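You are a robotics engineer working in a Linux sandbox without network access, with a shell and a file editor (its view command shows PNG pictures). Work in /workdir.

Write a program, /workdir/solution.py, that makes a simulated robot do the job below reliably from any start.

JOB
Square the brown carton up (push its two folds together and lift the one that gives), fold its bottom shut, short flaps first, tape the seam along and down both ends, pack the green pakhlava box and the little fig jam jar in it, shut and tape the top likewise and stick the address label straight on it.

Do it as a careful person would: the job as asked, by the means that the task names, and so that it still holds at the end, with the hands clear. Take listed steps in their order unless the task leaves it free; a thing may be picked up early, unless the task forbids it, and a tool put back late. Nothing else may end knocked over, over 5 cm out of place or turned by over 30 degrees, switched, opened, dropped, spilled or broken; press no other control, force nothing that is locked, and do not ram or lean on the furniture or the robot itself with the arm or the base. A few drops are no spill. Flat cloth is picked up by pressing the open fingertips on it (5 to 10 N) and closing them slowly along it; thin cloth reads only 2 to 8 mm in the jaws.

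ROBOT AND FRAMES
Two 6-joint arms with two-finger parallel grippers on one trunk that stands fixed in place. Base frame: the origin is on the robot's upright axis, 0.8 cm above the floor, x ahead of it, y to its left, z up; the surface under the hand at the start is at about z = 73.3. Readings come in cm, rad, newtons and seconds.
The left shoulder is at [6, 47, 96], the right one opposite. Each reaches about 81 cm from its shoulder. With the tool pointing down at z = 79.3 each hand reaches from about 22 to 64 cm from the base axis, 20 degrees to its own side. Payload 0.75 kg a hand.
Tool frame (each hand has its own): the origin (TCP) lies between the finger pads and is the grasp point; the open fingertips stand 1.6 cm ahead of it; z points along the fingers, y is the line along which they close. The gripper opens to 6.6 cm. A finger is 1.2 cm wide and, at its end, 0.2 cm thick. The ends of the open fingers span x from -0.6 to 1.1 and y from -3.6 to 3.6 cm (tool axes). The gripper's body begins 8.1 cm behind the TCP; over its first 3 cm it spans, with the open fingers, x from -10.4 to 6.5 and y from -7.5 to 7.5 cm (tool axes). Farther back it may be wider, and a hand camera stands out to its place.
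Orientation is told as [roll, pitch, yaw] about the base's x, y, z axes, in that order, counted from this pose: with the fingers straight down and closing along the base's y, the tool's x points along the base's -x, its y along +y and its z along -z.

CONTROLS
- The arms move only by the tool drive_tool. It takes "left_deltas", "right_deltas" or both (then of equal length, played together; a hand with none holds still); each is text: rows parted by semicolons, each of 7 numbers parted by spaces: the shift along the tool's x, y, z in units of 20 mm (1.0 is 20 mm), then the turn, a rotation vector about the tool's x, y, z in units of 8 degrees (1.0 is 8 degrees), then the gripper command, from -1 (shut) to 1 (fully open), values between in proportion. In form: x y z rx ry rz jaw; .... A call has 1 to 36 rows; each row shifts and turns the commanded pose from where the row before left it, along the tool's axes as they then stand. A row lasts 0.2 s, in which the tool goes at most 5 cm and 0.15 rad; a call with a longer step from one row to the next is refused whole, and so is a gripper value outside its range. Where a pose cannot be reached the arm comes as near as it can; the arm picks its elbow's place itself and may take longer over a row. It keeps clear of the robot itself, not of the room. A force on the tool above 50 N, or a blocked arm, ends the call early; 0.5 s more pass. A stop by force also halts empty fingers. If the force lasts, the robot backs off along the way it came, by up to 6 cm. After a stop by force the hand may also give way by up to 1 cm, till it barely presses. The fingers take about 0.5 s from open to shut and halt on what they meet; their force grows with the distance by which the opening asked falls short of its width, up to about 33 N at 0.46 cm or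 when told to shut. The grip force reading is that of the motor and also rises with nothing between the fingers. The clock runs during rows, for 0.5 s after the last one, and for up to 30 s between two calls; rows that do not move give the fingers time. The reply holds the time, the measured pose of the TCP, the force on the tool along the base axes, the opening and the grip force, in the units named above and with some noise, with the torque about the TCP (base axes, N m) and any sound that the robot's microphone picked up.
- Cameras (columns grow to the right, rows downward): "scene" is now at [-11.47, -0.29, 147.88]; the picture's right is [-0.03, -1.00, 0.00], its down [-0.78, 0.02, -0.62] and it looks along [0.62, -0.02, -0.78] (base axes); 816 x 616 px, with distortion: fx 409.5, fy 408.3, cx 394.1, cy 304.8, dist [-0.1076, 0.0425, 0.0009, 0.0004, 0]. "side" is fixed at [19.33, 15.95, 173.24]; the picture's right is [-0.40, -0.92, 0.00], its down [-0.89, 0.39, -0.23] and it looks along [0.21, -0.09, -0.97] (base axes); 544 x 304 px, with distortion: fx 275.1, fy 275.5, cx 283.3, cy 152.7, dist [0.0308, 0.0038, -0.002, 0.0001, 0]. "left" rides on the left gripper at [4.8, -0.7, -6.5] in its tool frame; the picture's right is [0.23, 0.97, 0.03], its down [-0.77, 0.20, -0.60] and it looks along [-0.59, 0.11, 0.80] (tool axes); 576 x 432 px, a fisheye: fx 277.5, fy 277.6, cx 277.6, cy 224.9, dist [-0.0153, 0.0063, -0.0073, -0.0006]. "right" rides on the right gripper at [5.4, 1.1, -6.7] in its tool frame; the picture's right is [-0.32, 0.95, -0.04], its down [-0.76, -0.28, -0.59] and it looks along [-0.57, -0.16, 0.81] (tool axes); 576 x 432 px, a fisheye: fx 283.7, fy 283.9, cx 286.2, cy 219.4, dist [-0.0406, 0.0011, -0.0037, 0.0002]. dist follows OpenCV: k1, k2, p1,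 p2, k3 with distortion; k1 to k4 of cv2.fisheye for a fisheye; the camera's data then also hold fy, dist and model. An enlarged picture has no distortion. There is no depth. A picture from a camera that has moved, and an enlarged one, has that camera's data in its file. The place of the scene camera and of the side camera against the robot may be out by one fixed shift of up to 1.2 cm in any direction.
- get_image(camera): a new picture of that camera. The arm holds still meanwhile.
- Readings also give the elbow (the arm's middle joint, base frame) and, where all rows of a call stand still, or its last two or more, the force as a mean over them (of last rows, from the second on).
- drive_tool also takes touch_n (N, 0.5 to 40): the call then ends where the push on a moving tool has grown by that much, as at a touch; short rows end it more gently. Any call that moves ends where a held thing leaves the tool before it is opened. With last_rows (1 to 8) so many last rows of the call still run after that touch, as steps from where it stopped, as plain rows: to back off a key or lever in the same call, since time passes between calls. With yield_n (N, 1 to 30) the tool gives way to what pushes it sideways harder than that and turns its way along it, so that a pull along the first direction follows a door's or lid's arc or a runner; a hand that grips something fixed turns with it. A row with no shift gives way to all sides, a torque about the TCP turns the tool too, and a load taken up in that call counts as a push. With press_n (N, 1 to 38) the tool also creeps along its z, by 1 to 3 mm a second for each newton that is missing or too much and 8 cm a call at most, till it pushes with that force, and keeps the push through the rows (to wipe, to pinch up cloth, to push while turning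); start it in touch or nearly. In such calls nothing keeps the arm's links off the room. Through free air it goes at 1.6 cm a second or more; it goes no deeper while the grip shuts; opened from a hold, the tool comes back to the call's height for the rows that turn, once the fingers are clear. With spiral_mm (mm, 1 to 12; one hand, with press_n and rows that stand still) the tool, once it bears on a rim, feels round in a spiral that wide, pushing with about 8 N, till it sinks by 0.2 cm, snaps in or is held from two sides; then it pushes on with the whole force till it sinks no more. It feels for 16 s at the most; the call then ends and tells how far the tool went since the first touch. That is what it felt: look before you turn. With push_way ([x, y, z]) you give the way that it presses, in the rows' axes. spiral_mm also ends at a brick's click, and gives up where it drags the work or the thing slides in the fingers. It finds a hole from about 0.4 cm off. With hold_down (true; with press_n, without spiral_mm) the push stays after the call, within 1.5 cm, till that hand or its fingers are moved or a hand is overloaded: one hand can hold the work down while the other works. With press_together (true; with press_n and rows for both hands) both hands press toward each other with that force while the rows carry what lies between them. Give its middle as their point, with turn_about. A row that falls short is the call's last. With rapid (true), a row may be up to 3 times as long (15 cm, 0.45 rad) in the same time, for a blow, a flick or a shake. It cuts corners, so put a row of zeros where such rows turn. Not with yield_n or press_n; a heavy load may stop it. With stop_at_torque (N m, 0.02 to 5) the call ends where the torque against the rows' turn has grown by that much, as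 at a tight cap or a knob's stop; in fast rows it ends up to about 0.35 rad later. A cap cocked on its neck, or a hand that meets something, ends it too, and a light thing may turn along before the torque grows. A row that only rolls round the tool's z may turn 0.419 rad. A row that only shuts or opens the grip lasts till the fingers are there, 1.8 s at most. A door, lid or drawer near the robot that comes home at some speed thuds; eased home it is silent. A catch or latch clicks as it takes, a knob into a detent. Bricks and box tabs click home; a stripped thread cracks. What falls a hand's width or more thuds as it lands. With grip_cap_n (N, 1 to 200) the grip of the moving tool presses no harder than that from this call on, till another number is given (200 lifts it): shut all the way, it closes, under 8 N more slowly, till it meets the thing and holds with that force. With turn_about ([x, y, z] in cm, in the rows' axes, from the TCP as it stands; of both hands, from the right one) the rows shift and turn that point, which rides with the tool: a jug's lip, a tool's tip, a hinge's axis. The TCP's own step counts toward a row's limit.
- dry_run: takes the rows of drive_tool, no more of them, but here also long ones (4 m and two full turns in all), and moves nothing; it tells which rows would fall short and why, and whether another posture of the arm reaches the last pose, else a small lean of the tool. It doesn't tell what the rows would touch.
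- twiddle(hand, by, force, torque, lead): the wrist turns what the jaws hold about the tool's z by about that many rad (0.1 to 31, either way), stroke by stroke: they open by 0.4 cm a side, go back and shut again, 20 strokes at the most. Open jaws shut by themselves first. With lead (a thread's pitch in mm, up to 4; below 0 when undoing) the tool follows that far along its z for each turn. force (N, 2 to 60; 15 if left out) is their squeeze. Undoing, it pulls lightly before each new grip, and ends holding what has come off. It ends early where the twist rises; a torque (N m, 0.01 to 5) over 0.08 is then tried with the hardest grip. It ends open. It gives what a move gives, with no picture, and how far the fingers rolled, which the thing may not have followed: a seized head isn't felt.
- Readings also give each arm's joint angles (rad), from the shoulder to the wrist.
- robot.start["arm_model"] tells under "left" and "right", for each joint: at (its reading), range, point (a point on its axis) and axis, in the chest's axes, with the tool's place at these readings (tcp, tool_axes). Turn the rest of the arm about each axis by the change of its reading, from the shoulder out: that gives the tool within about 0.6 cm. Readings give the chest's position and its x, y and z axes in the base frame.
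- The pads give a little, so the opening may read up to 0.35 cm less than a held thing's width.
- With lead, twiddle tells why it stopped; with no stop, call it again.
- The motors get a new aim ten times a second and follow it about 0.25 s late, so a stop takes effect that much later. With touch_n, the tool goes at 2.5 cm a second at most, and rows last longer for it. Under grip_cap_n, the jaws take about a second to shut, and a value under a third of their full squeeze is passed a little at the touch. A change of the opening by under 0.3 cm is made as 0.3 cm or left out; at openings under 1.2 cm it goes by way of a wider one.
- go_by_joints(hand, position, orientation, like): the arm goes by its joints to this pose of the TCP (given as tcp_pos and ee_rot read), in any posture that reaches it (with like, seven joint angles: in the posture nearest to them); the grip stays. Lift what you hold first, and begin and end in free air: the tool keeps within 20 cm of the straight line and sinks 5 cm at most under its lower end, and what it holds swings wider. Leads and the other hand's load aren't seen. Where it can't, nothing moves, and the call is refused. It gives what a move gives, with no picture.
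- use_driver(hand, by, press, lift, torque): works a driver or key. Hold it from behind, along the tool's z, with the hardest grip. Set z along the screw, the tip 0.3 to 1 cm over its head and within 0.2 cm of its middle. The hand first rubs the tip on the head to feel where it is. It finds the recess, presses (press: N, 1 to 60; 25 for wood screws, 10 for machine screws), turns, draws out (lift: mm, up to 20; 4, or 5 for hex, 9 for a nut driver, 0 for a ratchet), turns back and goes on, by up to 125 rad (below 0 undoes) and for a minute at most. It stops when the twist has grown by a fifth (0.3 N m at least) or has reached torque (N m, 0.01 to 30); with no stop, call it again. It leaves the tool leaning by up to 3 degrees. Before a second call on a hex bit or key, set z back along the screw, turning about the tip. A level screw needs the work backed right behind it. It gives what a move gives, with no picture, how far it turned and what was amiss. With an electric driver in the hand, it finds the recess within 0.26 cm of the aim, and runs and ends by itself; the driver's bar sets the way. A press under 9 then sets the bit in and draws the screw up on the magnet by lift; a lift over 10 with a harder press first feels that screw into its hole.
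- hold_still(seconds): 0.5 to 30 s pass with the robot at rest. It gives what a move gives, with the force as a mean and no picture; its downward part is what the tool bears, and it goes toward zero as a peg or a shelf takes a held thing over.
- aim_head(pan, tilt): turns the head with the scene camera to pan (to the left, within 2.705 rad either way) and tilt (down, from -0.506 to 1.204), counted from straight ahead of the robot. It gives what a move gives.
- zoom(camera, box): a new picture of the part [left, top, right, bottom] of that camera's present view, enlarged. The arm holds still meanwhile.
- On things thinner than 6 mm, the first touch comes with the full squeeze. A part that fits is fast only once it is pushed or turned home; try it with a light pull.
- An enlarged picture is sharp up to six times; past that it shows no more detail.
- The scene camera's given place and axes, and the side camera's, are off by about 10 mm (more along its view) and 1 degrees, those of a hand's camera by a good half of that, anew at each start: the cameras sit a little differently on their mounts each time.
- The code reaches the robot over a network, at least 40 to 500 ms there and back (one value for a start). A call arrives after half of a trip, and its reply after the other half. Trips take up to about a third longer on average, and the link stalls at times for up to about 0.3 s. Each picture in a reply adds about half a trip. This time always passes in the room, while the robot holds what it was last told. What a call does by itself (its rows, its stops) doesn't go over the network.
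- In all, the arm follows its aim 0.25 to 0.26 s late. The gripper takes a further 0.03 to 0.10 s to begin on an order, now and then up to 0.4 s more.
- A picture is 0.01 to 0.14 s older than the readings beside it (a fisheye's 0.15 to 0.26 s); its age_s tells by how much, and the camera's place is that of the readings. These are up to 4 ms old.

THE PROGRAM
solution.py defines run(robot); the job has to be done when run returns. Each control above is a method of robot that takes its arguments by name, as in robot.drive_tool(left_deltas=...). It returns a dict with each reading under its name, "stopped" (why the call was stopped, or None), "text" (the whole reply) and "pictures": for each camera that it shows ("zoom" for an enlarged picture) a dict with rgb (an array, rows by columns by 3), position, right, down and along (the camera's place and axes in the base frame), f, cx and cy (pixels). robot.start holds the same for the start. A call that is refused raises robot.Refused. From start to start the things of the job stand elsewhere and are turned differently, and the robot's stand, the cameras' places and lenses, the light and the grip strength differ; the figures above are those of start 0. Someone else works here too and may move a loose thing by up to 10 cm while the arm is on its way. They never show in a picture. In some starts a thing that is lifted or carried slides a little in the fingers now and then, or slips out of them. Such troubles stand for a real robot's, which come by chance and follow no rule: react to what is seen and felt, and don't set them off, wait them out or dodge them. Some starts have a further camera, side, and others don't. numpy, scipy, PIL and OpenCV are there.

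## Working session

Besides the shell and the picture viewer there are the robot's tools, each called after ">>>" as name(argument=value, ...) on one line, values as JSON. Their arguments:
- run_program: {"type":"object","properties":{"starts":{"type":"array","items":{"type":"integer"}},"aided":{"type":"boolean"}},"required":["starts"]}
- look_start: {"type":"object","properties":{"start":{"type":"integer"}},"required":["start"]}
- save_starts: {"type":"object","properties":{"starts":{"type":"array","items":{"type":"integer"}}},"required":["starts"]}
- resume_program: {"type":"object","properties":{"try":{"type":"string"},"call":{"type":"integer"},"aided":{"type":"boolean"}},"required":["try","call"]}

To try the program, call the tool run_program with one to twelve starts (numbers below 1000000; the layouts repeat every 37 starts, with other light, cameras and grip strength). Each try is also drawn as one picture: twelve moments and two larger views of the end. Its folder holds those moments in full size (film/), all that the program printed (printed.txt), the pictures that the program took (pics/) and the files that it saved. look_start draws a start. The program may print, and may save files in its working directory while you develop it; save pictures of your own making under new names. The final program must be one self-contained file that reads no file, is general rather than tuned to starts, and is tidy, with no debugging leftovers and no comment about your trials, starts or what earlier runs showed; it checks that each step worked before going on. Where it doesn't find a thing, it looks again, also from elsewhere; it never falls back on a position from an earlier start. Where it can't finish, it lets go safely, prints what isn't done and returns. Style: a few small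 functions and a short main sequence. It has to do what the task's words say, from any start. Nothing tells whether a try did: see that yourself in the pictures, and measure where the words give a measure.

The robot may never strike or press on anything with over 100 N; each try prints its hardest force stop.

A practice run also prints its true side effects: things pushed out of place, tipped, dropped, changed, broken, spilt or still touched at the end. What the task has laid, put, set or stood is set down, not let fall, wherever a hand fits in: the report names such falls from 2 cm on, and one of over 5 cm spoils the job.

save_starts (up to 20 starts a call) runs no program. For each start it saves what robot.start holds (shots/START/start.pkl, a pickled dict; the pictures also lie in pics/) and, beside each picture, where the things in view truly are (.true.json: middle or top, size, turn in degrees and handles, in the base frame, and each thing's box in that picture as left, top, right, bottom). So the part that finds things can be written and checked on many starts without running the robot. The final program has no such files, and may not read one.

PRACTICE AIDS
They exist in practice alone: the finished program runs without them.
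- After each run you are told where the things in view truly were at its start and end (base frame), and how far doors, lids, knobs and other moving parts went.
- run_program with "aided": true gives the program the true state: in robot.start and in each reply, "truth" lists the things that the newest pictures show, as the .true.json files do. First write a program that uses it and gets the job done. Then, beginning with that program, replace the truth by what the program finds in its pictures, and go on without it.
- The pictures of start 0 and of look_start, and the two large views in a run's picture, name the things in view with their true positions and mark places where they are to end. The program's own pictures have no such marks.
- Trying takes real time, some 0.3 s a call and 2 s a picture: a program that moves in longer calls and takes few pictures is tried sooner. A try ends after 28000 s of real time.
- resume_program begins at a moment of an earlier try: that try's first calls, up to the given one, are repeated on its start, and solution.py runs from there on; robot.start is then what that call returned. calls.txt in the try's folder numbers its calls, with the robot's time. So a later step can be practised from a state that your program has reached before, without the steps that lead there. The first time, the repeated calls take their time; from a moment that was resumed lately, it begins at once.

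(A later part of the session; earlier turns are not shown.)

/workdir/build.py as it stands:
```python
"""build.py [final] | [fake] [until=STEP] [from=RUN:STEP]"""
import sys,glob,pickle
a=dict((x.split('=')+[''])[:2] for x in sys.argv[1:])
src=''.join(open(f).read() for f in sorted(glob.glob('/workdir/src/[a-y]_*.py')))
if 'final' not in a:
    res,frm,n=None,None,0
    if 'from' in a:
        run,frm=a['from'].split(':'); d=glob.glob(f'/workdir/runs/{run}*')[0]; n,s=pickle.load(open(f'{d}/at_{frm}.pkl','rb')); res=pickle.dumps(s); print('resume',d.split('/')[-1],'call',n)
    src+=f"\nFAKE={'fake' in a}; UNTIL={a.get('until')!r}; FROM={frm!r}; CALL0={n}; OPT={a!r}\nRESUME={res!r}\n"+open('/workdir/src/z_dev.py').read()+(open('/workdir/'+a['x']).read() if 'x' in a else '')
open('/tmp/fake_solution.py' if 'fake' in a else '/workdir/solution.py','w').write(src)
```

```bash
cd /workdir && python3 build.py && sed -n 1,330p src/e_steps.py
```

```text
# ------------------------------------------------------------------ where the hands go, in the things' own frames
# k is 1 for the left hand or the far side and -1 for the right hand or the near side.

DOWN = np.array([0, 0, -1])
AJAR = 3.5
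SHOWN_POSES = [(20, 11, 106, 120, 5, 20), (18, 7, 112, 95, 45, 10), (25, 5, 107, 40, 0, 70), (31, 8, 93, 20, 0, 25),
               (41, 14, 89, 90, 30, 15), (39, 7, 89, 100, 50, 45), (32, 6, 89, 105, 55, 20), (27, 11, 91, 145, 65, 25)]
GUN_GRIP = aim(-3.2, -1.8, 1, 0, 75, 180)
LABEL_SEAT = spot(0, 2.8, CARD, -90)
SEATS = {BOX: shift(-3.5, 0, 2 * CARD), JAR: shift(7, 0, 2 * CARD)}


def inward(k, x, y, z, dip):
    return aim(x, y, z, 90 - 90 * k, dip)


def padded_tip(k, x, y, z, dip):
    """The lower fingertip of an open hand, which meets the work with its pad and so does not slip."""
    return aim(x, y, z, 90 - 90 * k, dip, -90 * k) @ shift(y=-k * AJAR / 2)


def above(poses, height):
    """The poses, led by one that much over the first."""
    poses = np.reshape(poses, (-1, 4, 4))
    return np.concatenate([shift(z=height) @ poses[:1], poses])


def pair(frame, poses_of, jaw=None):
    return {hand: Way(frame @ poses_of(k), jaw) for hand, k in SIDES.items()}


def at_fold(k, x, z, dip=None):
    """The left hand meets its fold with the upper corner of its fingertips, the right one with a pad."""
    dip = 66 + 4 * k if dip is None else dip
    return aim(x, 0, z, 0, dip) @ shift(0.5) if k > 0 else padded_tip(k, x, 0, z, dip)


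def at_end_wall(k, yaw, turned, gap=0):
    """Shut fingertips on an end wall; only a nearly level hand touches it with its pads."""
    return aim(-k * (END + gap), 0, 0, 90 - 90 * k - np.clip(yaw + 77, -17, 17), 11, k * (45 - turned))


def at_short_flap(k, angle):
    return padded_tip(k, k * (6 * sin(angle) - END), -1.5 * k, 6 * cos(angle) - 0.2, 52)


def at_long_flap(k, angle):
    return inward(k, -5.5 - k / 2, k * (SIDE + 0.2 - 5.8 * sin(angle)), 0.6 + 5.8 * cos(angle), 50)


def inside_long_flap(k, angle):
    return inward(k, -4.5, k * (SHORT / 2 - 0.2 - 5.8 * sin(angle)), 5.8 * cos(angle), 54)


def pinching_long_flap(k, angle, back=0):
    return shift(0, k * SHORT / 2) @ spin(X, k * np.asarray(angle)) @ aim(-7.8, k * CARD / 2, 4.8, 0, 22) @ shift(z=-np.asarray(back))


def on_short_flaps(y):
    """The way of the open right hand down to where it has a finger on each short flap."""
    return shift([-0.5, -5.8, -5.8], y, [11.5, 4.8, -1]) @ spin(X, 11) @ aim(0, 0, 0, 180, 67, 90) @ shift(y=-3.6)


ON_SEAM, BESIDE_SEAM = aim(-7, 0, 0.6, 0, 44), aim(-7, 6.2, 0.7, -50, 40)
# The roller's way, from the rim: x, z, the gun's forward lean, and the push along x and z.
TAPE_START = [(17, 2, -15, 0, 0), (14.8, -4.1, -32, 0, 0), (12.6, -4.1, -32, -3, 0)]
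TAPE_UP = [(12.6, -4.1, -32, -4, 0), (12.6, -1.2, -32, -3.5, 0)]
TAPE_ON = [(12.6, -0.2, -32, -3.5, 0), (12, 1, -30, -3, -1), (10.5, 1.3, -24, -2, -8), (4, 1.3, -15, -2, -8)]
TAPE_ALONG = [(3, 1.3, -13, -2, -8), (-9.5, 1.3, 24, -2, -8), (-11, 0.3, 30, -2, -5), (-14.2, -0.3, 33, -1, -3),
              (-14, -1.7, 33, 0, 0), (-12.6, -1.7, 33, 4, -1)]
TAPE_DOWN = [(-12.6, -3.9, 33, 4, -1)]
TAPE_CUT = [(-12.6, -3.8, 14, 5, 0), (-12.6, -3.8, 6, 6, 0), (-12.6, -3.8, -2, 7, 0), (-22, -2, -15, 0, 0), (-25, 0, -28, 0, 0)]


def gun_at(stations):
    x, z, lean = np.transpose(stations)[:3]
    return shift(x, 0, z) @ spin(X, 90) @ spin(Z, lean - 60) @ inv(ROLLER)


def item_grip(name, size):
    return aim(0.3, 0, size[Z] - 1.7, 0, 87) if name == BOX else aim(0.5, 0, size[Z] - 1.7, 0, 63)


# ------------------------------------------------------------------ choosing among places


def room(hand, frames, poses, blocks=(), jaw=0):
    """For each frame, the least reach or clearance that the hand has to spare at the poses in it."""
    poses = frames[:, None] @ poses
    reach = postures(hand, poses)[1].max(0)
    return (np.minimum(reach, clearance(balls_at(poses, hand_balls(jaw)), blocks)) if blocks else reach).min(1)


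def roomiest(*rooms):
    return np.exp(-np.array(rooms)).sum(0).argmin()


def tumbling(hand, frames):
    """For each of the carton's frames, the hand's lowest poses in turning it over."""
    return frames[:, None] @ shift(z=SIDE - 0.5) @ at_end_wall(SIDES[hand], yaw_of(frames)[:, None], *grid((0, 90), (0, 2.5)))


def tumbling_room(hand, frames, blocks):
    return room(hand, shift()[None], tumbling(hand, frames), [PLATFORM, *blocks])


def best_drift(job):
    """How far the carton should slide to the right as it opens, for both hands to get at it afterward."""
    drifts, blocks = np.arange(0, 13), job.blocks(*job.things)
    tubes = job.flat @ shift(drifts - SHORT / 2)
    return drifts[roomiest(*(tumbling_room(hand, tubes, blocks) for hand in HANDS), 7 - drifts / 4,
                           room(LEFT, tubes, at_fold(1, -END, 1, np.array([70, 47])), blocks))]


def choose_spots(job):
    """Finds where the carton can stand so that both hands manage every step, and where to pack it."""
    x, y, yaw, nearer = grid(np.arange(34, 47, 1.5), np.arange(-24, -3, 2), np.arange(-68, -49, 3), np.arange(0, 15, 2))
    spots, items = spot(x, y, job.table, yaw), job.blocks(BOX, JAR, LABEL)
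    packs = spots @ shift(-nearer)
    rooms = [place(inv(job.edge) @ spots)[:, X] - 7, place(inv(job.edge) @ packs)[:, X] - 3]
    for stance in (BOTTOM_UP, TOP_UP):
        rims = spots @ shift(z=MIDDLE_HEIGHT[stance] + WALL / 2)
        rooms += [room(LEFT, rims, [BESIDE_SEAM, shift(z=4) @ at_long_flap(1, 10), at_short_flap(1, 110)]),
                  room(RIGHT, rims, [shift(z=1) @ at_short_flap(-1, -20), at_long_flap(-1, 20)]) + 1,
                  room(RIGHT, rims, gun_at(TAPE_ALONG[3:]) @ GUN_GRIP) - 3, room(RIGHT, rims, gun_at(TAPE_DOWN) @ GUN_GRIP, [PLATFORM])]
    outline = np.array([(a * END, b * SIDE, 3, 0) for a, b in zip(*grid((-1, -0.5, 0.5, 1), (-1, -0.5, 0, 0.5, 1)))])
    rooms += [tumbling_room(LEFT, spots, items), tumbling_room(RIGHT, spots, []),
              tumbling_room(RIGHT, spots, job.blocks(GUN)) + 3, clearance(balls_at(spots, outline), job.blocks(GUN)),
              clearance(balls_at(packs, outline), [PLATFORM, *items]), 7 - nearer / 3,
              room(LEFT, packs, [SEATS[name] @ item_grip(name, job.things[name].size) for name in (BOX, JAR)])]
    best = roomiest(*rooms)
    job.work_spot, job.pack_spot = spots[best], packs[best]


# ------------------------------------------------------------------ the steps


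def rise(job, height, *hands, back=0):
    job.arms.glide({hand: Way(shift(z=height) @ job.arms[hand].at @ shift(z=-back)) for hand in hands or HANDS}, speed=10)


def close_in(job, name, ways_for):
    """Takes the hands to the start of their ways at a thing, following it if it has been moved meanwhile."""
    frame = find(job, name)
    for _ in range(4):
        ways = ways_for(frame)
        job.travel(ways)
        before, reached, frame = frame, [arm.joints for arm in job.arms.values()], find(job, name)
        change = difference(frame, before)
        if norm(change[:3]) < 1.2 and norm(change[3:]) < 6:
            if not np.allclose(reached, [arm.joints for arm in job.arms.values()]):
                job.travel(ways)
            return {hand: way._replace(poses=frame @ inv(before) @ way.poses) for hand, way in ways.items()}
    raise Trouble(f"the {name} does not stay in its place")


def calibrate(job):
    """Finds from pictures of the fingertips how the camera truly sits and what the joints' readings are out by."""
    def unpack(errors):
        camera, *zeros = np.split(errors * np.array([1.5] * 6 + [1, 0.15, 0.15, 2.5, 2.5, 2.5] * 2), 3)
        return moved(np.eye(4), camera), dict(zip(HANDS, zeros))

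    def misses(errors):
        mount, zeros = unpack(errors)
        pixels = np.ravel([project(picture._replace(frame=picture.frame @ mount), place(links(hand, joints + zeros[hand])[2] @ shift(*tip))) - pixel
                           for picture, hand, joints, tip, pixel in sightings])
        return np.concatenate([pixels / (16 + pixels ** 2) ** 0.25, errors])

    sightings = []
    for x, y, z, bearing, dip, roll in SHOWN_POSES:
        job.travel(pair(shift(0, 4 * job.failures - 10), lambda k: aim(x, k * y, z, -k * bearing, dip, k * roll), WIDE_OPEN))
        for hand, arm in job.arms.items():
            picture = look(job, place(arm.at), 14)
            sightings += [(picture, hand, arm.measured, *seen) for seen in see_fingertips(picture, arm)]
    fit = least_squares(misses, np.zeros(18))
    if (abs(fit.fun[:-18]) < 2).sum() < 32:
        raise Trouble("the fingertips were not seen well enough")
    job.mount, zeros = unpack(fit.x)
    for hand, arm in job.arms.items():
        arm.zeros = zeros[hand]


def get_ready(job):
    job.arms.call("aim_head", pan=-0.1, tilt=0.9)
    job.lens = job.robot.get_image(camera="scene")["pictures"]["scene"]
    job.limits = [Block(shift(), (300, 300, job.table + 10)), Block(shift(90), (62, 300, 115))]
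    job.park()
    calibrate(job)


def feel_table(job):
    """Lowers the left hand beside the flat carton until the table holds it up."""
    beside = job.carton @ at_fold(1, -FOLD - 2, 0.35)
    job.travel({LEFT: Way(above(beside, 8), 0)})
    for height in np.arange(2, -3, -0.6):
        job.arms.move(LEFT, shift(z=height) @ beside, push=4 * DOWN, speed=4)
        reached = place(job.arms[LEFT].at - beside)[Z]
        if reached > height:
            job.table += reached
            return rise(job, 8, LEFT)
    raise Trouble("the table is not to be felt")


def survey(job):
    """Finds the table and the things on it, and plans where to work."""
    job.park()
    find_table(job)
    job.carton = spot(45, -10, job.table, -80)
    for name, y, yaw in ((BOX, 25, 0), (JAR, 25, 0), (LABEL, 25, -90), (GUN, -45, 0)):  # where to begin looking
        job.things[name] = Block(spot(45, y, job.table, yaw), np.array(SIZES[name]))
        find(job, name, 0.12)
    behind = shift(*place(find(job, CARTON))) @ shift(23, 12)
    job.limits = [Block(behind @ spin(Y, 35) @ shift(15), (30, 56, 34))]  # the leaflet leans there
    feel_table(job)
    job.park()
    for name in (CARTON, *SIZES):
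        find(job, name, 0.08)
    choose_spots(job)


def square_up(job):
    """Pushes the flat carton's folds together and lifts the one that gives, past upright so that it stays square."""
    def contact(hand):
        return place(inv(flat) @ arms[hand].at @ (shift(-0.5) if hand == LEFT else shift(y=-arms[hand].opening / 2)))

    def ways_at(angles, forces):
        foot = floor[LEFT][X] + np.interp(angles, [62, 66], [0, drift])
        diagonal = np.column_stack([LONG + SHORT * cos(angles), np.zeros(len(angles)), SHORT * sin(angles)])
        push = diagonal @ flat[:3, :3].T * (forces / norm(diagonal, axis=1))[:, None]
        left = at_fold(1, foot, floor[LEFT][Z] + np.interp(angles, [60, 62, 90], [0, 0.6, 0.8]), np.interp(angles, [66, 90], [70, 47]))
        right = at_fold(-1, foot + diagonal[:, X], floor[RIGHT][Z] + CARD + hover + diagonal[:, Z], np.interp(angles, [25, 60, 90, 135], [62, 50, 50, 62]))
        return {LEFT: Way(flat @ left, np.interp(angles, [60, 64], [0, 3]), push * (0.9, 0.9, 0) + np.outer(np.less(angles, 60), 5 * DOWN)),
                RIGHT: Way(flat @ shift(z=trim) @ right, AJAR, np.outer(np.interp(angles, [78, 88, 100, 135], [0, 16, 16, 6]), DOWN) - push)}

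    def open_to(angles, forces, speed):
        arms.glide(ways_at(angles, forces), speed)
        return norm(contact(RIGHT) - contact(LEFT))

    arms, trim, hover = job.arms, 0, (0, 0.15, -0.15)[job.failures]
    find(job, CARTON)
    if job.angle > 76:
        return
    ways = close_in(job, CARTON, lambda _: {
        hand: Way(job.flat @ at_fold(k, -k * (FOLD + 1), [8, 1.2, 0.2 + 0.15 * k]), AJAR * (k < 0), np.outer([0, 0, 6], DOWN))
        for hand, k in SIDES.items()})
    arms.glide(ways, speed=4)
    flat, drift = job.flat, best_drift(job) + 1
    floor = {hand: contact(hand) for hand in HANDS}
    arms.move(RIGHT, flat @ at_fold(-1, [FOLD + 1, floor[LEFT][X] + 2 * FOLD], floor[RIGHT][Z] + 0.8 + hover), speed=3)
    if job.angle < 9:
        for force in (7, 15):
            open_to([2, 2], [force - 4, force], 3)
            trim -= 0.7 * (place(arms[RIGHT].at - arms[RIGHT].pose)[Z] + trim)
        squeezed, opened = open_to([7], [15], 1.5), open_to([15, 25], [15, 15], 3)
        if not 0.35 < squeezed - opened < 1.8 or opened < 34.5:
            open_to([2], [8], 6)
            raise Trouble("the carton did not open")
    else:
        open_to([min(job.angle, 55) - 2] * 2, [0, np.interp(job.angle, [25, 50], [14, 5])], 4)
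    angles = np.array([angle for angle in (30, 37, 45, 52, 60, 62, 66, 78, 89) if angle > min(job.angle, 55)])
    open_to(angles, np.interp(angles, [30, 37, 45, 62], [12, 8, 6, 3]), 6)
    job.carton, job.angle = flat @ shift(contact(LEFT)[X] + END), 90
    arms.move(LEFT, job.carton @ at_fold(1, [-END - 1, -END - 8], [1, 19], 47), speed=16)
    arms.glide({RIGHT: ways_at([100, 112, 124, 135], [2, 1, 0, 0])[RIGHT]}, speed=6)
    arms.wait(15)
    arms.move(RIGHT, ways_at([124, 112, 100, 90], 0)[RIGHT].poses, speed=4)
    rise(job, 0, RIGHT, back=5)
    find(job, CARTON)
    if job.angle <= 76:
        raise Trouble("the carton did not stay square")


def tumble(job, quarters):
    """Lifts the carton by its end walls, turns it over by a quarter, or not at all, and sets it down on the work spot."""
    def clamp(frames, turned, gap, force):
        return {hand: Way(frames @ shift(0, -k * skew * sin(turned), -k * skew * cos(turned))
                          @ at_end_wall(k, yaw_of(frames), turned + rolled[hand], gap), 0, k * force * frames[..., :3, X])
                for hand, k in SIDES.items()}

    def best_roll(hand):
        rolls, ends = np.arange(0, 46, 15), np.array([job.carton @ shift(*before), goal])
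        poses = ends @ at_end_wall(SIDES[hand], yaw_of(ends), rolls[:, None] + turned[[0, -1]], 2.5)
        return rolls[roomiest(room(hand, shift()[None], poses, [PLATFORM, *job.blocks(*job.things)]), 3 - rolls / 30)]

    arms = job.arms
    skew, offset = (0.6, 0) if job.stance == BOTTOM_NEAR else (0, 2.45)  # a skew grip keeps an open tube square
    before, after = (place(shift(z=MIDDLE_HEIGHT[stance]) @ spin(X, -90 * stance) @ shift(z=offset))
                     for stance in (job.stance, job.stance + quarters))
    parts = np.linspace(0, 1, 7)
    turned, goal = 90 * quarters * parts, job.work_spot @ shift(z=after[Z] - 1)
    rolled = {hand: best_roll(hand) for hand in HANDS}
    close_in(job, CARTON, lambda carton: clamp(carton @ shift(*before) @ shift(z=[5, 5, 5]), turned[::3], 3, 0))
    start = job.carton @ shift(*before)
    arms.glide(clamp(start, 0, 2, 0), speed=10)
    arms.glide(clamp(start @ shift(z=[0, 0]), 0, np.array([0.3, 0]), np.array([[0], [10]])), speed=4)
    swing = np.array([moved(start, part * difference(goal, start)) for part in parts])
    place(swing)[:, Z] = job.table + before[Z] * cos(turned) + after[Z] * sin(turned) + 2
    arms.glide(clamp(swing, turned, 0, 10), speed=5)
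    arms.glide(clamp(goal, turned[-1], 0, 10), speed=4)
    arms.glide(clamp(goal @ shift(z=[0.3, 6]), turned[-1], np.array([2, 3]), 0), speed=7)
    job.carton, job.stance = job.work_spot @ shift(0, -after[Y]), job.stance + quarters


def turn_to(job, stance):
    if job.failures:
        find_stance(job, stance - 1, stance)
    if job.stance != stance:
        tumble(job, 1)
        find_stance(job, stance - 1, stance)
    if job.stance != stance:
        raise Trouble("the carton did not turn over")


def fetch_back(job):
    """Carries the carton back to the work spot if it has been moved off it."""
    offset = difference(find(job, CARTON), job.work_spot)
    if norm(offset[:3]) > 5.5 or norm(offset[3:]) > 16:
        tumble(job, 0)


def fold_short_flaps(job):
    """Both hands push at once, so that the carton stays put, and a little off the middle, which keeps it square."""
    arms = job.arms
    fetch_back(job)
    close_in(job, CARTON, lambda _: pair(job.rim, lambda k: above(at_short_flap(k, np.array([-25, 50, 110])), 4), AJAR))
    rim = job.rim
    arms.glide(pair(rim, lambda k: [shift(z=1) @ at_short_flap(k, -20), at_short_flap(k, -5)]))
    arms.insist(pair(rim, lambda k: at_short_flap(k, np.array([12, 30, 50, 70, 90, 112, 112]))))
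    arms.wait(6)
    arms.glide(pair(rim, lambda k: [at_short_flap(k, 85), at_short_flap(k, 50), shift(-3 * k, 0, 7) @ at_short_flap(k, 45)]))
```

```bash
cd /workdir && sed -n 331,650p src/e_steps.py; cat sm.sh lg.sh fk.sh
```

```text
    confirm_flaps(job, SHORT_FLAPS, 70)


def crease_long_flap(job, k):
    """The left hand turns a long flap in by its edge; for the first, the right hand holds the short flaps down."""
    def to_flap(_):
        ways = {LEFT: Way(job.rim @ pinching_long_flap(k, [rest, rest, 35, 75], [6, 0, 0, 0]), 5)}
        return {RIGHT: Way(job.rim @ on_short_flaps(np.interp(rest, [-15, 0], [0, 1.2])), WIDE_OPEN), **ways} if k > 0 else ways

    def let_go(angle):
        arms.move(LEFT, rim @ pinching_long_flap(k, angle, [0, 0, 0, 7]), [0, 2, 2, 2])

    arms, index = job.arms, 2 if k > 0 else 3
    rest = job.upper_flaps[index]
    if job.failures and k > 0:
        fold_short_flaps(job)
    ways, rim = close_in(job, CARTON, to_flap), job.rim
    if k > 0:
        arms.glide({RIGHT: ways[RIGHT]}, speed=7)
    arms.move(LEFT, ways[LEFT].poses[:2])
    arms.grip(LEFT, 0)
    arms.move(LEFT, rim @ pinching_long_flap(k, np.linspace(rest, 35, 6)), speed=4)
    jammed = norm(difference(arms[LEFT].pose, arms[LEFT].at)[3:]) > 4
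    if jammed:
        let_go(rest)
    if k > 0:
        arms.move(RIGHT, ways[RIGHT].poses[1::-1])
    if jammed:
        raise Trouble("a long flap jammed on the short ones")
    arms.move(LEFT, rim @ pinching_long_flap(k, [45, 55, 65, 75]), speed=4)
    arms.wait(4)
    arms.move(LEFT, rim @ pinching_long_flap(k, 60))
    let_go(45)
    job.angle, job.upper_flaps[SHORT_FLAPS] = 90, 88
    confirm_flaps(job, index, 40)


def shut_long_flaps(job):
    """Presses both long flaps flat at once."""
    arms = job.arms
    close_in(job, CARTON, lambda _: pair(job.rim, lambda k: above(at_long_flap(k, np.array([15, 90])), 3), 0))
    rim = job.rim
    arms.glide(pair(rim, lambda k: at_long_flap(k, 20)))
    arms.insist(pair(rim, lambda k: at_long_flap(k, np.array([45, 60, 75, 88, 88]))))
    arms.wait(6)
    gap = max(place(arm.at - rim)[Z] for arm in arms.values())
    arms.glide(pair(rim, lambda k: [at_long_flap(k, 55), inward(k, -5.5 - 2.5 * k, 3 * k, 8, 50)]), speed=7)
    job.upper_flaps[LONG_FLAPS] = 52
    arms.move(RIGHT, rim @ inward(-1, END + 3, 0, 12, 50), speed=17)
    if gap > 2.5:
        raise Trouble("the long flaps did not go flat")


def take_gun(job):
    arms = job.arms
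    if not arms[RIGHT].load.name:
        ways = close_in(job, GUN, lambda gun: {RIGHT: Way(gun @ GUN_GRIP @ shift(z=[-9, 0]), 5.5)})
        job.gun_home = job.gun_home or job.things[GUN]
        arms.glide(ways, speed=7)
        if not 1.5 < arms.grip(RIGHT, 0) < 3:
            raise Trouble("the fingers missed the tape gun's handle")
        arms[RIGHT].load = Load(GUN, job.things.pop(GUN), GUN_GRIP, 0.55, GUN_BALLS, ROLLER)
        job.travel({RIGHT: Way(moved(arms[RIGHT].pose, [0, 0, 19, 0, -55, 0]))})  # held flat, it would droop in the fingers


def set_down(job, hand, frame):
    """Puts what the hand holds back on the table."""
    arms, load = job.arms, job.arms[hand].load
    poses = above(shift(z=0.2) @ frame @ (GUN_GRIP if load.name == GUN else load.grip), 10)
    job.travel({hand: Way(poses)})
    arms.move(hand, poses)
    arms[hand].load, job.things[load.name] = NO_LOAD, load.thing._replace(frame=frame)
    arms.grip(hand, min(arms[hand].opening + 2.8, WIDE_OPEN))
    rise(job, 0, hand, back=10)


def lay_gun(job, frame):
    take_gun(job)
    set_down(job, RIGHT, frame)
    offset = difference(find(job, GUN), frame)
    if norm(offset[:3]) > 3 or norm(offset[3:]) > 18:
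        raise Trouble("the tape gun did not come to lie in its place")


def make_room(job):
    """Lays the tape gun aside if it is in the right hand's way."""
    def spare(aside):
        return clearance(balls, [part._replace(frame=shift(y=-aside) @ gun @ part.frame) for part in GUN_PARTS]).min()

    gun = job.things.get(GUN, job.gun_home).frame
    poses = [*job.carton @ at_fold(-1, [FOLD + 1.5, FOLD - 2], 0), *tumbling(RIGHT, job.work_spot[None])[0]]
    balls = balls_at(np.array(poses), hand_balls(AJAR))
    if spare(0) < 1:
        lay_gun(job, shift(y=-next((aside for aside in range(2, 15) if spare(aside) > 1.8), 15)) @ gun)


def lay_tape(job):
    """Up the right end wall, along the seam and down the left end wall, where the blade cuts it."""
    def roll(stations, speed=4):
        arms.move(RIGHT, seam @ gun_at(stations) @ arm.load.grip, push=np.array(stations)[:, 3:] @ seam[:3, [X, Z]].T, speed=speed)
        return place(inv(seam) @ arm.at @ arm.nose)[[X, Z]] - stations[-1][:2]  # how far off the carton keeps the roller

    def to_seam(_):
        return {RIGHT: Way(job.rim @ gun_at(TAPE_START + TAPE_ON + TAPE_ALONG) @ arm.load.grip),
                LEFT: Way(job.rim @ above(ON_SEAM, 7), WIDE_OPEN)}

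    arms, arm = job.arms, job.arms[RIGHT]
    close_in(job, CARTON, to_seam)
    find_gun_in_hand(job)
    job.travel(to_seam(job.carton))
    arms.move(LEFT, job.rim @ above(ON_SEAM, 6), push=np.outer([0, 18], DOWN), speed=6)
    seam = job.rim
    seam = seam @ shift(0.7 * roll(TAPE_START, 3)[0])
    seam = seam @ shift(roll(TAPE_UP, 3)[0])
    seam = seam @ shift(z=roll(TAPE_ON)[1])
    arms.move(LEFT, job.rim @ [shift(-3, 0, 5) @ ON_SEAM, shift(z=4) @ BESIDE_SEAM, BESIDE_SEAM], [5, 0, 0], np.outer([0, 0, 18], DOWN))
    job.upper_flaps[:] = 90
    roll(TAPE_ALONG)
    roll(TAPE_DOWN, 1.5)
    for station in TAPE_CUT:
        roll([station])
        if "snap" in arms.report:
            break
    arms.move(RIGHT, seam @ gun_at([(-15.5, -3, 0), (-15.5, 6, -20), (0, 8, -10)]) @ arm.load.grip, speed=6)
    rise(job, 4, LEFT, back=5)


def tape_seam(job):
    if not job.arms[RIGHT].load.name:
        fetch_back(job)
    take_gun(job)
    lay_tape(job)
    attempt(job, lay_gun, (job.gun_home if job.stance == TOP_UP else job.arms[RIGHT].load.thing).frame)
    check_tape(job)


def spread_long_flaps(job):
    """Bends the long top flaps outward to make way for the hand."""
    arms = job.arms
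    arms.glide(close_in(job, CARTON, lambda _: pair(job.rim, lambda k: above(inside_long_flap(k, 20), 6), 0)))
    arms.insist(pair(job.rim, lambda k: inside_long_flap(k, np.array([-10, -20, -30, -38]))))
    arms.wait(4)
    arms.glide(pair(job.rim, lambda k: above(inside_long_flap(k, 0), 6)[::-1]))
    job.upper_flaps[LONG_FLAPS] = -17
    job.park()


def slide_to(job, goal):
    """Pushes the carton along its length with the open fingers of one hand, which also turn it as wanted."""
    distance = place(inv(find(job, CARTON)) @ goal)[X]
    if abs(distance) > 1.5:
        hand, other = HANDS if distance > 0 else HANDS[::-1]
        k = SIDES[hand]
        poses = inward(k, -k * (END + np.array([3.4, 1.9, 0.4, 3.4])), 0, [14, 7, 7, 14], 46)
        job.park(other)
        close_in(job, CARTON, lambda carton: {hand: Way(carton @ poses, WIDE_OPEN)})
        end = goal @ shift(y=place(inv(goal) @ job.carton)[Y])
        job.arms.move(hand, np.array([job.carton, job.carton, end, end]) @ poses, speed=6)
        job.carton = end


def take_item(job, name):
    """One finger goes down beside the thing and feels up to it; then the hand rights itself and the other passes it."""
    def to_item(frame):
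        width, grip = job.things[name].size[Y], item_grip(name, job.things[name].size)
        turn, side = grid((0, 180) if name == BOX else np.arange(0, 360, 15), (-1, 1))
        finger = shift(y=side * WIDE_OPEN / 2)[:, None]
        gaps, tilts = np.array([1.2, 1.2, 0, 0, (WIDE_OPEN - width) / 2]), np.array([22, 22, 22, 0, 0])
        pivots = shift(0, side[:, None] * (width / 2 + gaps), place(grip)[Z] + np.array([3.7, 0, 0, 0, 0]))
        poses = frame @ spin(Z, turn)[:, None] @ pivots @ spin(X, -side[:, None] * tilts) @ shift(z=-place(grip)[Z]) @ inv(finger) @ grip
        others = [PLATFORM, *BODY, *job.blocks(CARTON, *set(job.things) - {name})]
        twist = abs(postures(LEFT, poses[:, -1])[0][0][:, [3, 5]]).sum(1)
        best = roomiest(*(room(LEFT, poses[:, i], shift(), others, WIDE_OPEN) for i in range(5)), 4 - twist / 40)
        return {LEFT: Way(poses[best], WIDE_OPEN)}

    arms = job.arms
    arms.glide(close_in(job, name, to_item), speed=5)
    size = job.things[name].size
    if abs(arms.grip(LEFT, 0, 6 if name == BOX else 20) - size[Y]) > 0.9:
        raise Trouble(f"the fingers missed the {name}")
    balls = np.array([(x * (size[X] - size[Y]) / 2, 0, size[Z] / 2, 3.3) for x in (-1, 0, 1)])
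    arms[LEFT].load = Load(name, job.things.pop(name), item_grip(name, size), 0.15, balls)
    rise(job, 9, LEFT)


def put_in(job, name):
    arms, thing = job.arms, job.arms[LEFT].load.thing
    lead = np.array([1, 1, 0.8, 0, 0]) * (2 if name == BOX else -1.5)
    poses = shift(lead, 0, [21, 14, 8, 4.5, 0]) @ SEATS[name] @ spin(Y, [-16, -11, -5, 0, 0]) @ item_grip(name, thing.size)
    ways = close_in(job, CARTON, lambda carton: {LEFT: Way(carton @ poses)})
    arms.glide(ways, speed=6)
    arms[LEFT].load, job.things[name] = NO_LOAD, thing
    arms.grip(LEFT, WIDE_OPEN)
    arms.move(LEFT, ways[LEFT].poses[::-1])


def pack(job, name):
    if not job.arms[LEFT].load.name and not (job.failures and is_packed(job, name)):
        take_item(job, name)
    if job.arms[LEFT].load.name:
        put_in(job, name)
    if not is_packed(job, name):
        raise Trouble(f"the {name} does not show in the carton")
    del job.things[name]


def take_label(job):
    """Pinches the label where it overhangs its feeder and draws it off."""
    def to_label(label):
        grips = aim(-2.2, -4.4, 0, np.arange(30, 61, 5), 22, -90)
        best = roomiest(room(LEFT, label @ grips, shift(z=[0, -4]), [PLATFORM, *BODY, *job.blocks(CARTON)], 3),
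                        room(LEFT, label @ drawn[1] @ grips, shift(), BODY),
                        room(LEFT, job.rim @ LABEL_SEAT @ grips, shift()), np.linspace(5, 3, len(grips)))
        back = shift(*-4 * grips[best, :2, Z])
        return {LEFT: Way(label @ above([back, shift()], 5) @ grips[best], 3)}

    arms, drawn = job.arms, shift(0, [-2.5, -5, -3], [0.8, 5, 14])
    ways = close_in(job, LABEL, to_label)
    label = job.things[LABEL]
    grip = inv(label.frame) @ ways[LEFT].poses[-1]
    arms.glide(ways, speed=6)
    arms.grip(LEFT, 0)
    arms[LEFT].load = Load(LABEL, label, grip, 0, np.array([(0, 0, 0, 4), (0, 3, -1, 4)]))
    arms.move(LEFT, label.frame @ drawn @ grip, speed=5)


def stick_label(job):
    """The left hand lays the label on; the right one presses it down and wipes it flat."""
    arms, presser = job.arms, aim([2, 2, -5], 2.8, [5, 0.6, 0.6], 130, 65)
    if not arms[LEFT].load.name:
        take_label(job)
    seated = LABEL_SEAT @ arms[LEFT].load.grip
    close_in(job, CARTON, lambda _: {LEFT: Way(job.rim @ above(seated, 10)), RIGHT: Way(job.rim @ shift(13, 0, 4) @ presser[0], 3)})
    arms.move(LEFT, job.rim @ shift(z=[6, 0.4]) @ seated, speed=3)
    arms.move(RIGHT, job.rim @ presser[:2], push=np.outer([0, 4], DOWN))
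    arms[LEFT].load = NO_LOAD
    arms.move(LEFT, job.rim @ shift(z=0.9) @ seated @ shift(z=[0, 0, 0, 0, -7]), 1.3, speed=3)
    arms.move(RIGHT, job.rim @ presser[2], push=4 * DOWN, speed=5)
    rise(job, 6, back=3)
    job.park()
    find(job, CARTON)
    check_label(job, job.rim @ LABEL_SEAT)


# ------------------------------------------------------------------ the job


def back_off(job):
    """After a mishap: takes note of what has slipped out, and frees the hands from the work."""
    for hand, arm in job.arms.items():
        if arm.load.mass and arm.opening < 1:
            job.things[arm.load.name], arm.load = arm.load.thing, NO_LOAD
        if not arm.load.name and arm.opening > arm.jaw + 0.15:
            with suppress(Trouble):
                job.arms.grip(hand, min(arm.opening + 2, WIDE_OPEN))
    for hand in HANDS:
        with suppress(Trouble):
            rise(job, 5, hand, back=5)


def attempt(job, step, *arguments):
    """Does the step, and again where it goes wrong."""
    troubles = []
    for job.failures in range(3):
        try:
            return step(job, *arguments)
        except (Trouble, job.robot.Refused) as trouble:
            troubles.append(trouble)
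            back_off(job)
    raise Trouble(troubles[0])


def give_up(job):
    """Puts back what the hands hold and takes them clear."""
    for hand, arm in job.arms.items():
        with suppress(Trouble, job.robot.Refused):
            if arm.load.name:
                set_down(job, hand, arm.load.thing.frame)
            job.park(hand)


def shutting(end):
    return [(f"fold the {end}'s short flaps", fold_short_flaps),
            (f"crease the {end}'s far flap", crease_long_flap, 1),
            (f"crease the {end}'s near flap", crease_long_flap, -1),
            (f"press the {end} shut", shut_long_flaps),
            (f"tape the {end}", tape_seam)]


STEPS = [("match the camera to the arms", get_ready),
         ("find the things", survey),
         ("make room for the right hand", make_room),
         ("square the carton up", square_up),
         ("stand it bottom up", turn_to, BOTTOM_UP),
         *shutting("bottom"),
         ("lay it on its side", turn_to, TOP_NEAR),
         ("stand it upright", turn_to, TOP_UP),
         ("slide it toward the goods", lambda job: slide_to(job, job.pack_spot)),
         ("open it wide", spread_long_flaps),
         (f"pack the {BOX}", pack, BOX),
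         (f"pack the {JAR}", pack, JAR),
         ("slide it back", lambda job: slide_to(job, job.work_spot)),
         *shutting("top"),
         ("stick the label on", stick_label)]


def run(robot):
    job = Job(robot)
    for done, (_, *step) in enumerate(STEPS):
        try:
            attempt(job, *step)
        except Trouble as trouble:
            give_up(job)
            print(f"Stopped: {trouble}. Not done: {'; '.join(name for name, *_ in STEPS[done:])}.")
            return
    print("The carton is packed, taped at both ends and labelled.")
#!/bin/bash
# sm.sh RUN : retries, failures, key facts
cd /workdir; for d in runs/$1*; do echo "== $d"; awk '/^STEP/{s=$2} /RETRY|FAILED|DONE|gun: |NO TRUTH|WALLS/{print s": "$0}' $d/log.txt | sed -E 's/the move was cut short: //; s/; the commanded pose is now the measured one//; s/\(the readings are from after the stop\)//; s/ +/ /g' | cut -c1-${W:-170}; done
#!/bin/bash
# lg.sh RUN [fromstep] : short log of every start ; lg.sh RUN_startN from to : with the moves
cd /workdir
short() { sed -E 's/,7[345]\.[0-9]\//\//g; s/,-?0.0\//\//; s/(wl=[0-9]+) wr=[0-9]+/\1/; s/ bb=90 bf=90( bl=(89|90))?( br=(89|90))?//' | cut -c1-${W:-200}; }
if [ -n "$3" ]; then sed -n "/STEP $2 /,/STEP $3 /p" runs/$1*/log.txt | grep -v '^  END\| d -\?0.0,-\?0.0,-\?0.0/-\?0 ' | short; else
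for d in runs/$1*; do echo "== $d"; sed -n "/STEP ${2:-square} /,\$p" $d/log.txt | grep -v '^  \. \|rooms\| d -\?0.0,-\?0.0,-\?0.0/-\?0 \|^   th \|^floor\|^  END' | short | sed -E 's/ CARTON / /; s/^STEP ([a-z0-9]+) .*/@\1/' | tr '\n' ';' | sed 's/@/\n/g; s/;  */; /g'; echo; done; fi
#!/bin/bash
cd /workdir; python3 build.py fake; export OMP_NUM_THREADS=1 OPENBLAS_NUM_THREADS=1
printf '%s\n' ${@:-$(seq 0 19)} | xargs -P2 -n1 python3 dev/fake2.py | sort -n | sed -E 's/,7[345]\.[0-9]\//\//g; s/cpu [0-9]+ //; s/ (survey.r.q4|(room|.tape).r.q5)=0//g; s/ table [^|]*//'
```

>>> run_program(starts=[3,5,8,12], aided=true)

```text
start 3: the program ran to its end; ended at 1027 s after 408 calls; force stops 0; side effects: none; picture: runs/076_start3/film.png
truly, at the start (base frame, cm): brown carton middle [39.1, -11.7, 74.3], turned -72.0 degrees; green pakhlava box middle [34.1, 31.5, 75.9], turned -30.0 degrees; brown carton inside top [34.8, -13.1, 82.0], turned -72.0 degrees; little fig jam jar middle [32.5, 20.8, 76.7], turned -97.0 degrees; address label middle [51.8, 21.5, 81.7], turned -56.0 degrees; brown carton left bottom flap middle [29.9, -10.9, 75.0], turned to 0.0 degrees (shut 90.0, open 0.0); brown carton left wall middle [38.0, -8.4, 75.0], turned to 2.0 degrees (shut 90.0, open 0.0); brown carton front bottom flap middle [30.6, -14.4, 74.3], turned to 0.0 degrees (shut 90.0, open 0.0); brown carton left top flap middle [46.1, -5.8, 75.0], turned to 0.0 degrees (shut 90.0, open 0.0); brown carton front top flap middle [47.5, -9.0, 74.3], turned to 0.0 degrees (shut 90.0, open 0.0); brown carton back bottom flap middle [35.2, -28.7, 75.2], turned to 0.0 degrees (shut 90.0, open 0.0); brown carton back wall middle [43.6, -26.0, 75.2], turned to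 178.0 degrees (shut 90.0, open 0.0); label feeder middle [54.0, 22.9, 77.9], turned -56.0 degrees; brown carton back top flap middle [52.1, -23.3, 75.2], turned to 0.0 degrees (shut 90.0, open 0.0)
truly, at the end (base frame, cm): brown carton middle [46.4, -6.9, 79.4], turned -56.0 degrees; green pakhlava box middle [38.5, -8.0, 76.6], turned -56.0 degrees; brown carton inside top [40.0, -11.1, 74.9], turned -56.0 degrees; little fig jam jar middle [44.2, -16.8, 77.4], turned -108.0 degrees; address label middle [42.8, -10.0, 84.7], turned -147.0 degrees; brown carton right top flap middle [44.1, -17.2, 84.1], turned to 90.0 degrees (shut 90.0, open 0.0); label feeder middle [54.0, 22.9, 77.9], turned -56.0 degrees; brown carton right wall middle [46.1, -20.4, 79.4], turned to 90.4 degrees (shut 90.0, open 0.0); red tape gun middle [51.9, -48.5, 77.1], turned 37.0 degrees; brown carton back top flap middle [36.7, -13.2, 84.5], turned to 90.2 degrees (shut 90.0, open 0.0); brown carton back wall middle [33.5, -15.3, 79.4], turned to 89.6 degrees (shut 90.0, open 0.0); brown carton front top flap middle [43.2, -9.0, 84.4], turned to 90.3 degrees (shut 90.0, open 0.0); brown carton left top flap middle [35.9, -5.0, 84.1], turned to 90.0 degrees (shut 90.0, open 0.0); brown carton back bottom flap middle [36.7, -13.2, 74.3], turned to 90.0 degrees (shut 90.0, open 0.0); brown carton left wall middle [33.8, -1.8, 79.4], turned to 90.4 degrees (shut 90.0, open 0.0); brown carton front bottom flap middle [43.2, -9.0, 74.3], turned to 90.0 degrees (shut 90.0, open 0.0)
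truly, parts that move: brown carton left bottom flap turns from 90 (shut) to 0 (open) degrees: 0 at the start, 0 to 114.6 on the way, 89.7 at the end; brown carton left wall turns from 90 (shut) to 0 (open) degrees: 2 at the start, 2 to 135 on the way, 90.4 at the end; brown carton front bottom flap turns from 90 (shut) to 0 (open) degrees: 0 at the start, 0 to 90.3 on the way, 90 at the end; brown carton left top flap turns from 90 (shut) to 0 (open) degrees: 0 at the start, 0 to 115.5 on the way, 90 at the end; brown carton front top flap turns from 90 (shut) to 0 (open) degrees: 0 at the start, -39.4 to 90.3 on the way, 90.3 at the end; brown carton back bottom flap turns from 90 (shut) to 0 (open) degrees: 0 at the start, -0.4 to 90.3 on the way, 90 at the end; brown carton back wall turns from 90 (shut) to 0 (open) degrees: 178 at the start, 45 to 178 on the way, 89.6 at the end; brown carton back top flap turns from 90 (shut) to 0 (open) degrees: 0 at the start, -36.7 to 90.3 on the way, 90.2 at the end

start 5: the program ran to its end; ended at 1167 s after 440 calls; force stops 0; side effects: none; picture: runs/076_start5/film.png
truly, at the start (base frame, cm): brown carton middle [35.6, -4.4, 74.5], turned -66.0 degrees; green pakhlava box middle [35.6, 29.4, 76.1], turned 17.0 degrees; brown carton inside top [31.5, -6.2, 82.2], turned -66.0 degrees; little fig jam jar middle [32.7, 19.1, 76.9], turned -69.0 degrees; address label middle [50.8, 26.9, 81.9], turned -98.0 degrees; label feeder middle [53.4, 26.6, 78.1], turned -98.0 degrees; brown carton left bottom flap middle [26.4, -4.7, 75.2], turned to 0.0 degrees (shut 90.0, open 0.0); brown carton front bottom flap middle [27.5, -8.0, 74.5], turned to 0.0 degrees (shut 90.0, open 0.0); brown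 carton left wall middle [34.1, -1.2, 75.2], turned to 2.0 degrees (shut 90.0, open 0.0); brown carton back bottom flap middle [33.6, -21.7, 75.5], turned to 0.0 degrees (shut 90.0, open 0.0); brown carton left top flap middle [41.9, 2.3, 75.2], turned to 0.0 degrees (shut 90.0, open 0.0); brown carton front top flap middle [43.7, -0.8, 74.5], turned to 0.0 degrees (shut 90.0, open 0.0); brown carton back wall middle [41.7, -18.1, 75.5], turned to 178.0 degrees (shut 90.0, open 0.0); brown carton back top flap middle [49.8, -14.4, 75.5], turned to 0.0 degrees (shut 90.0, open 0.0)
truly, at the end (base frame, cm): brown carton middle [38.3, 10.0, 79.6], turned -59.0 degrees; green pakhlava box middle [30.1, 8.7, 76.8], turned -60.0 degrees; brown carton inside top [31.7, 6.1, 75.1], turned -59.0 degrees; little fig jam jar middle [35.4, 0.0, 77.7], turned -85.0 degrees; address label middle [35.0, 7.4, 84.9], turned -147.0 degrees; red tape gun middle [46.0, -46.6, 77.3], turned 87.0 degrees; brown carton left top flap middle [27.9, 12.4, 84.3], turned to 90.0 degrees (shut 90.0, open 0.0); label feeder middle [53.4, 26.6, 78.1], turned -98.0 degrees; brown carton front top flap middle [35.0, 8.0, 84.7], turned to 90.3 degrees (shut 90.0, open 0.0); brown carton left wall middle [26.0, 15.7, 79.6], turned to 89.9 degrees (shut 90.0, open 0.0); brown carton back top flap middle [28.3, 4.1, 84.7], turned to 90.3 degrees (shut 90.0, open 0.0); brown carton right top flap middle [35.4, -0.3, 84.3], turned to 90.0 degrees (shut 90.0, open 0.0); brown carton left bottom flap middle [27.9, 12.4, 74.9], turned to 89.7 degrees (shut 90.0, open 0.0); brown carton front bottom flap middle [35.0, 8.0, 74.5], turned to 90.0 degrees (shut 90.0, open 0.0); brown carton back wall middle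 [25.0, 2.1, 79.6], turned to 90.1 degrees (shut 90.0, open 0.0); brown carton back bottom flap middle [28.3, 4.1, 74.5], turned to 90.0 degrees (shut 90.0, open 0.0)
truly, parts that move: brown carton left bottom flap turns from 90 (shut) to 0 (open) degrees: 0 at the start, 0 to 115.4 on the way, 89.7 at the end; brown carton front bottom flap turns from 90 (shut) to 0 (open) degrees: 0 at the start, -1.5 to 90.3 on the way, 90 at the end; brown carton left wall turns from 90 (shut) to 0 (open) degrees: 2 at the start, 2 to 135 on the way, 89.9 at the end; brown carton back bottom flap turns from 90 (shut) to 0 (open) degrees: 0 at the start, -0.2 to 90.3 on the way, 90 at the end; brown carton left top flap turns from 90 (shut) to 0 (open) degrees: 0 at the start, 0 to 116.2 on the way, 90 at the end; brown carton front top flap turns from 90 (shut) to 0 (open) degrees: 0 at the start, -41.9 to 90.3 on the way, 90.3 at the end; brown carton back wall turns from 90 (shut) to 0 (open) degrees: 178 at the start, 45 to 178 on the way, 90.1 at the end; brown carton back top flap turns from 90 (shut) to 0 (open) degrees: 0 at the start, -32.5 to 90.3 on the way, 90.3 at the end

start 8: the program ran to its end; ended at 968 s after 364 calls; force stops 0; side effects: none; picture: runs/076_start8/film.png
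truly, at the start (base frame, cm): brown carton middle [39.8, -3.8, 74.9], turned -88.0 degrees; green pakhlava box middle [36.9, 38.0, 76.3], turned 15.0 degrees; brown carton inside top [35.3, -4.0, 82.6], turned -88.0 degrees; little fig jam jar middle [32.2, 27.2, 77.4], turned -66.0 degrees; address label middle [50.0, 28.7, 82.3], turned -108.0 degrees; brown carton left bottom flap middle [31.1, -0.6, 75.6], turned to 0.0 degrees (shut 90.0, open 0.0); label feeder middle [52.5, 27.9, 78.5], turned -108.0 degrees; brown carton front bottom flap middle [30.9, -4.1, 74.9], turned to 0.0 degrees (shut 90.0, open 0.0); brown carton left wall middle [39.6, -0.3, 75.6], turned to 2.0 degrees (shut 90.0, open 0.0); brown carton back bottom flap middle [31.5, -19.1, 75.8], turned to 0.0 degrees (shut 90.0, open 0.0); brown carton back wall middle [40.3, -18.8, 75.8], turned to 178.0 degrees (shut 90.0, open 0.0); brown carton left top flap middle [48.1, 0.1, 75.6], turned to 0.0 degrees (shut 90.0, open 0.0); brown carton front top flap middle [48.6, -3.4, 74.9], turned to 0.0 degrees (shut 90.0, open 0.0); brown carton back top flap middle [49.2, -18.4, 75.8], turned to 0.0 degrees (shut 90.0, open 0.0)
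truly, at the end (base frame, cm): brown carton middle [41.8, -0.2, 80.0], turned -50.0 degrees; green pakhlava box middle [34.1, -2.5, 77.0], turned -50.0 degrees; brown carton inside top [35.9, -5.1, 75.5], turned -50.0 degrees; little fig jam jar middle [40.6, -10.4, 78.1], turned 19.0 degrees; address label middle [38.9, -2.8, 85.3], turned -137.0 degrees; red tape gun middle [43.0, -40.3, 77.6], turned 54.0 degrees; label feeder middle [52.5, 28.0, 78.5], turned -108.0 degrees; brown carton right top flap middle [40.6, -10.7, 84.7], turned to 90.0 degrees (shut 90.0, open 0.0); brown carton right wall middle [43.0, -13.7, 80.0], turned to 90.0 degrees (shut 90.0, open 0.0); brown carton left top flap middle [31.2, 0.6, 84.7], turned to 90.0 degrees (shut 90.0, open 0.0); brown carton back top flap middle [32.9, -7.5, 85.0], turned to 90.2 degrees (shut 90.0, open 0.0); brown carton front top flap middle [38.9, -2.6, 85.0], turned to 90.3 degrees (shut 90.0, open 0.0); brown carton left wall middle [28.8, 3.6, 80.0], turned to 90.0 degrees (shut 90.0, open 0.0); brown carton back wall middle [29.9, -9.9, 80.0], turned to 90.0 degrees (shut 90.0, open 0.0)
truly, parts that move: brown carton left bottom flap turns from 90 (shut) to 0 (open) degrees: 0 at the start, 0 to 115.4 on the way, 89.7 at the end; brown carton front bottom flap turns from 90 (shut) to 0 (open) degrees: 0 at the start, -1.8 to 90.3 on the way, 90 at the end; brown carton left wall turns from 90 (shut) to 0 (open) degrees: 2 at the start, 2 to 135 on the way, 90 at the end; brown carton back bottom flap turns from 90 (shut) to 0 (open) degrees: 0 at the start, -1.8 to 90.3 on the way, 90 at the end; brown carton back wall turns from 90 (shut) to 0 (open) degrees: 178 at the start, 45 to 178 on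 the way, 90 at the end; brown carton left top flap turns from 90 (shut) to 0 (open) degrees: 0 at the start, 0 to 116.1 on the way, 90 at the end; brown carton front top flap turns from 90 (shut) to 0 (open) degrees: 0 at the start, -35.1 to 90.3 on the way, 90.3 at the end; brown carton back top flap turns from 90 (shut) to 0 (open) degrees: 0 at the start, -37.9 to 90.3 on the way, 90.2 at the end

start 12: the program ran to its end; ended at 1393 s after 497 calls; force stops 0; side effects: none; picture: runs/076_start12/film.png
truly, at the start (base frame, cm): brown carton middle [42.4, 1.2, 74.7], turned -101.0 degrees; green pakhlava box middle [36.1, 36.3, 76.1], turned 7.0 degrees; brown carton inside top [38.0, 2.1, 82.3], turned -101.0 degrees; little fig jam jar middle [35.5, 25.6, 77.1], turned -91.0 degrees; address label middle [51.5, 33.2, 82.0], turned -89.0 degrees; label feeder middle [54.1, 33.2, 78.2], turned -89.0 degrees; brown carton front bottom flap middle [33.7, 2.9, 74.7], turned to 0.0 degrees (shut 90.0, open 0.0); brown carton left bottom flap middle [34.7, 6.3, 75.3], turned to 0.0 degrees (shut 90.0, open 0.0); brown carton back bottom flap middle [30.8, -11.8, 75.6], turned to 0.0 degrees (shut 90.0, open 0.0); brown carton left wall middle [43.1, 4.7, 75.3], turned to 2.0 degrees (shut 90.0, open 0.0); brown carton back wall middle [39.5, -13.5, 75.6], turned to 178.0 degrees (shut 90.0, open 0.0); brown carton left top flap middle [51.4, 3.0, 75.3], turned to 0.0 degrees (shut 90.0, open 0.0); brown carton front top flap middle [51.1, -0.5, 74.7], turned to 0.0 degrees (shut 90.0, open 0.0); brown carton back top flap middle [48.2, -15.2, 75.6], turned to 0.0 degrees (shut 90.0, open 0.0)
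truly, at the end (base frame, cm): brown carton middle [46.7, -7.2, 79.7], turned -57.0 degrees; green pakhlava box middle [38.5, -8.6, 76.8], turned -57.0 degrees; brown carton inside top [40.3, -11.5, 75.3], turned -57.0 degrees; little fig jam jar middle [44.0, -17.0, 77.8], turned -119.0 degrees; address label middle [51.5, 33.2, 82.0], turned -89.0 degrees; brown carton right top flap middle [44.3, -17.6, 84.4], turned to 90.0 degrees (shut 90.0, open 0.0); red tape gun middle [46.4, -35.1, 77.4], turned -5.0 degrees; label feeder middle [54.1, 33.2, 78.2], turned -89.0 degrees; brown carton right wall middle [46.4, -20.8, 79.7], turned to 90.1 degrees (shut 90.0, open 0.0); brown carton back top flap middle [37.0, -13.5, 84.8], turned to 90.3 degrees (shut 90.0, open 0.0); brown carton front top flap middle [43.5, -9.3, 84.8], turned to 90.3 degrees (shut 90.0, open 0.0); brown carton back wall middle [33.8, -15.7, 79.7], turned to 89.9 degrees (shut 90.0, open 0.0); brown carton right bottom flap middle [44.3, -17.6, 75.0], turned to 89.7 degrees (shut 90.0, open 0.0); brown carton left top flap middle [36.1, -5.3, 84.4], turned to 90.0 degrees (shut 90.0, open 0.0); brown carton back bottom flap middle [37.0, -13.5, 74.7], turned to 90.0 degrees (shut 90.0, open 0.0); brown carton left wall middle [34.0, -2.1, 79.7], turned to 90.1 degrees (shut 90.0, open 0.0)
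truly, parts that move: brown carton front bottom flap turns from 90 (shut) to 0 (open) degrees: 0 at the start, -0.5 to 90.3 on the way, 90 at the end; brown carton left bottom flap turns from 90 (shut) to 0 (open) degrees: 0 at the start, 0 to 111.6 on the way, 89.7 at the end; brown carton back bottom flap turns from 90 (shut) to 0 (open) degrees: 0 at the start, -0.6 to 90.3 on the way, 90 at the end; brown carton left wall turns from 90 (shut) to 0 (open) degrees: 2 at the start, 2 to 135 on the way, 90.1 at the end; brown carton back wall turns from 90 (shut) to 0 (open) degrees: 178 at the start, 45 to 178 on the way, 89.9 at the end; brown carton left top flap turns from 90 (shut) to 0 (open) degrees: 0 at the start, 0 to 115.9 on the way, 90 at the end; brown carton front top flap turns from 90 (shut) to 0 (open) degrees: 0 at the start, -36.8 to 90.3 on the way, 90.3 at the end; brown carton back top flap turns from 90 (shut) to 0 (open) degrees: 0 at the start, -33.8 to 90.3 on the way, 90.3 at the end
```

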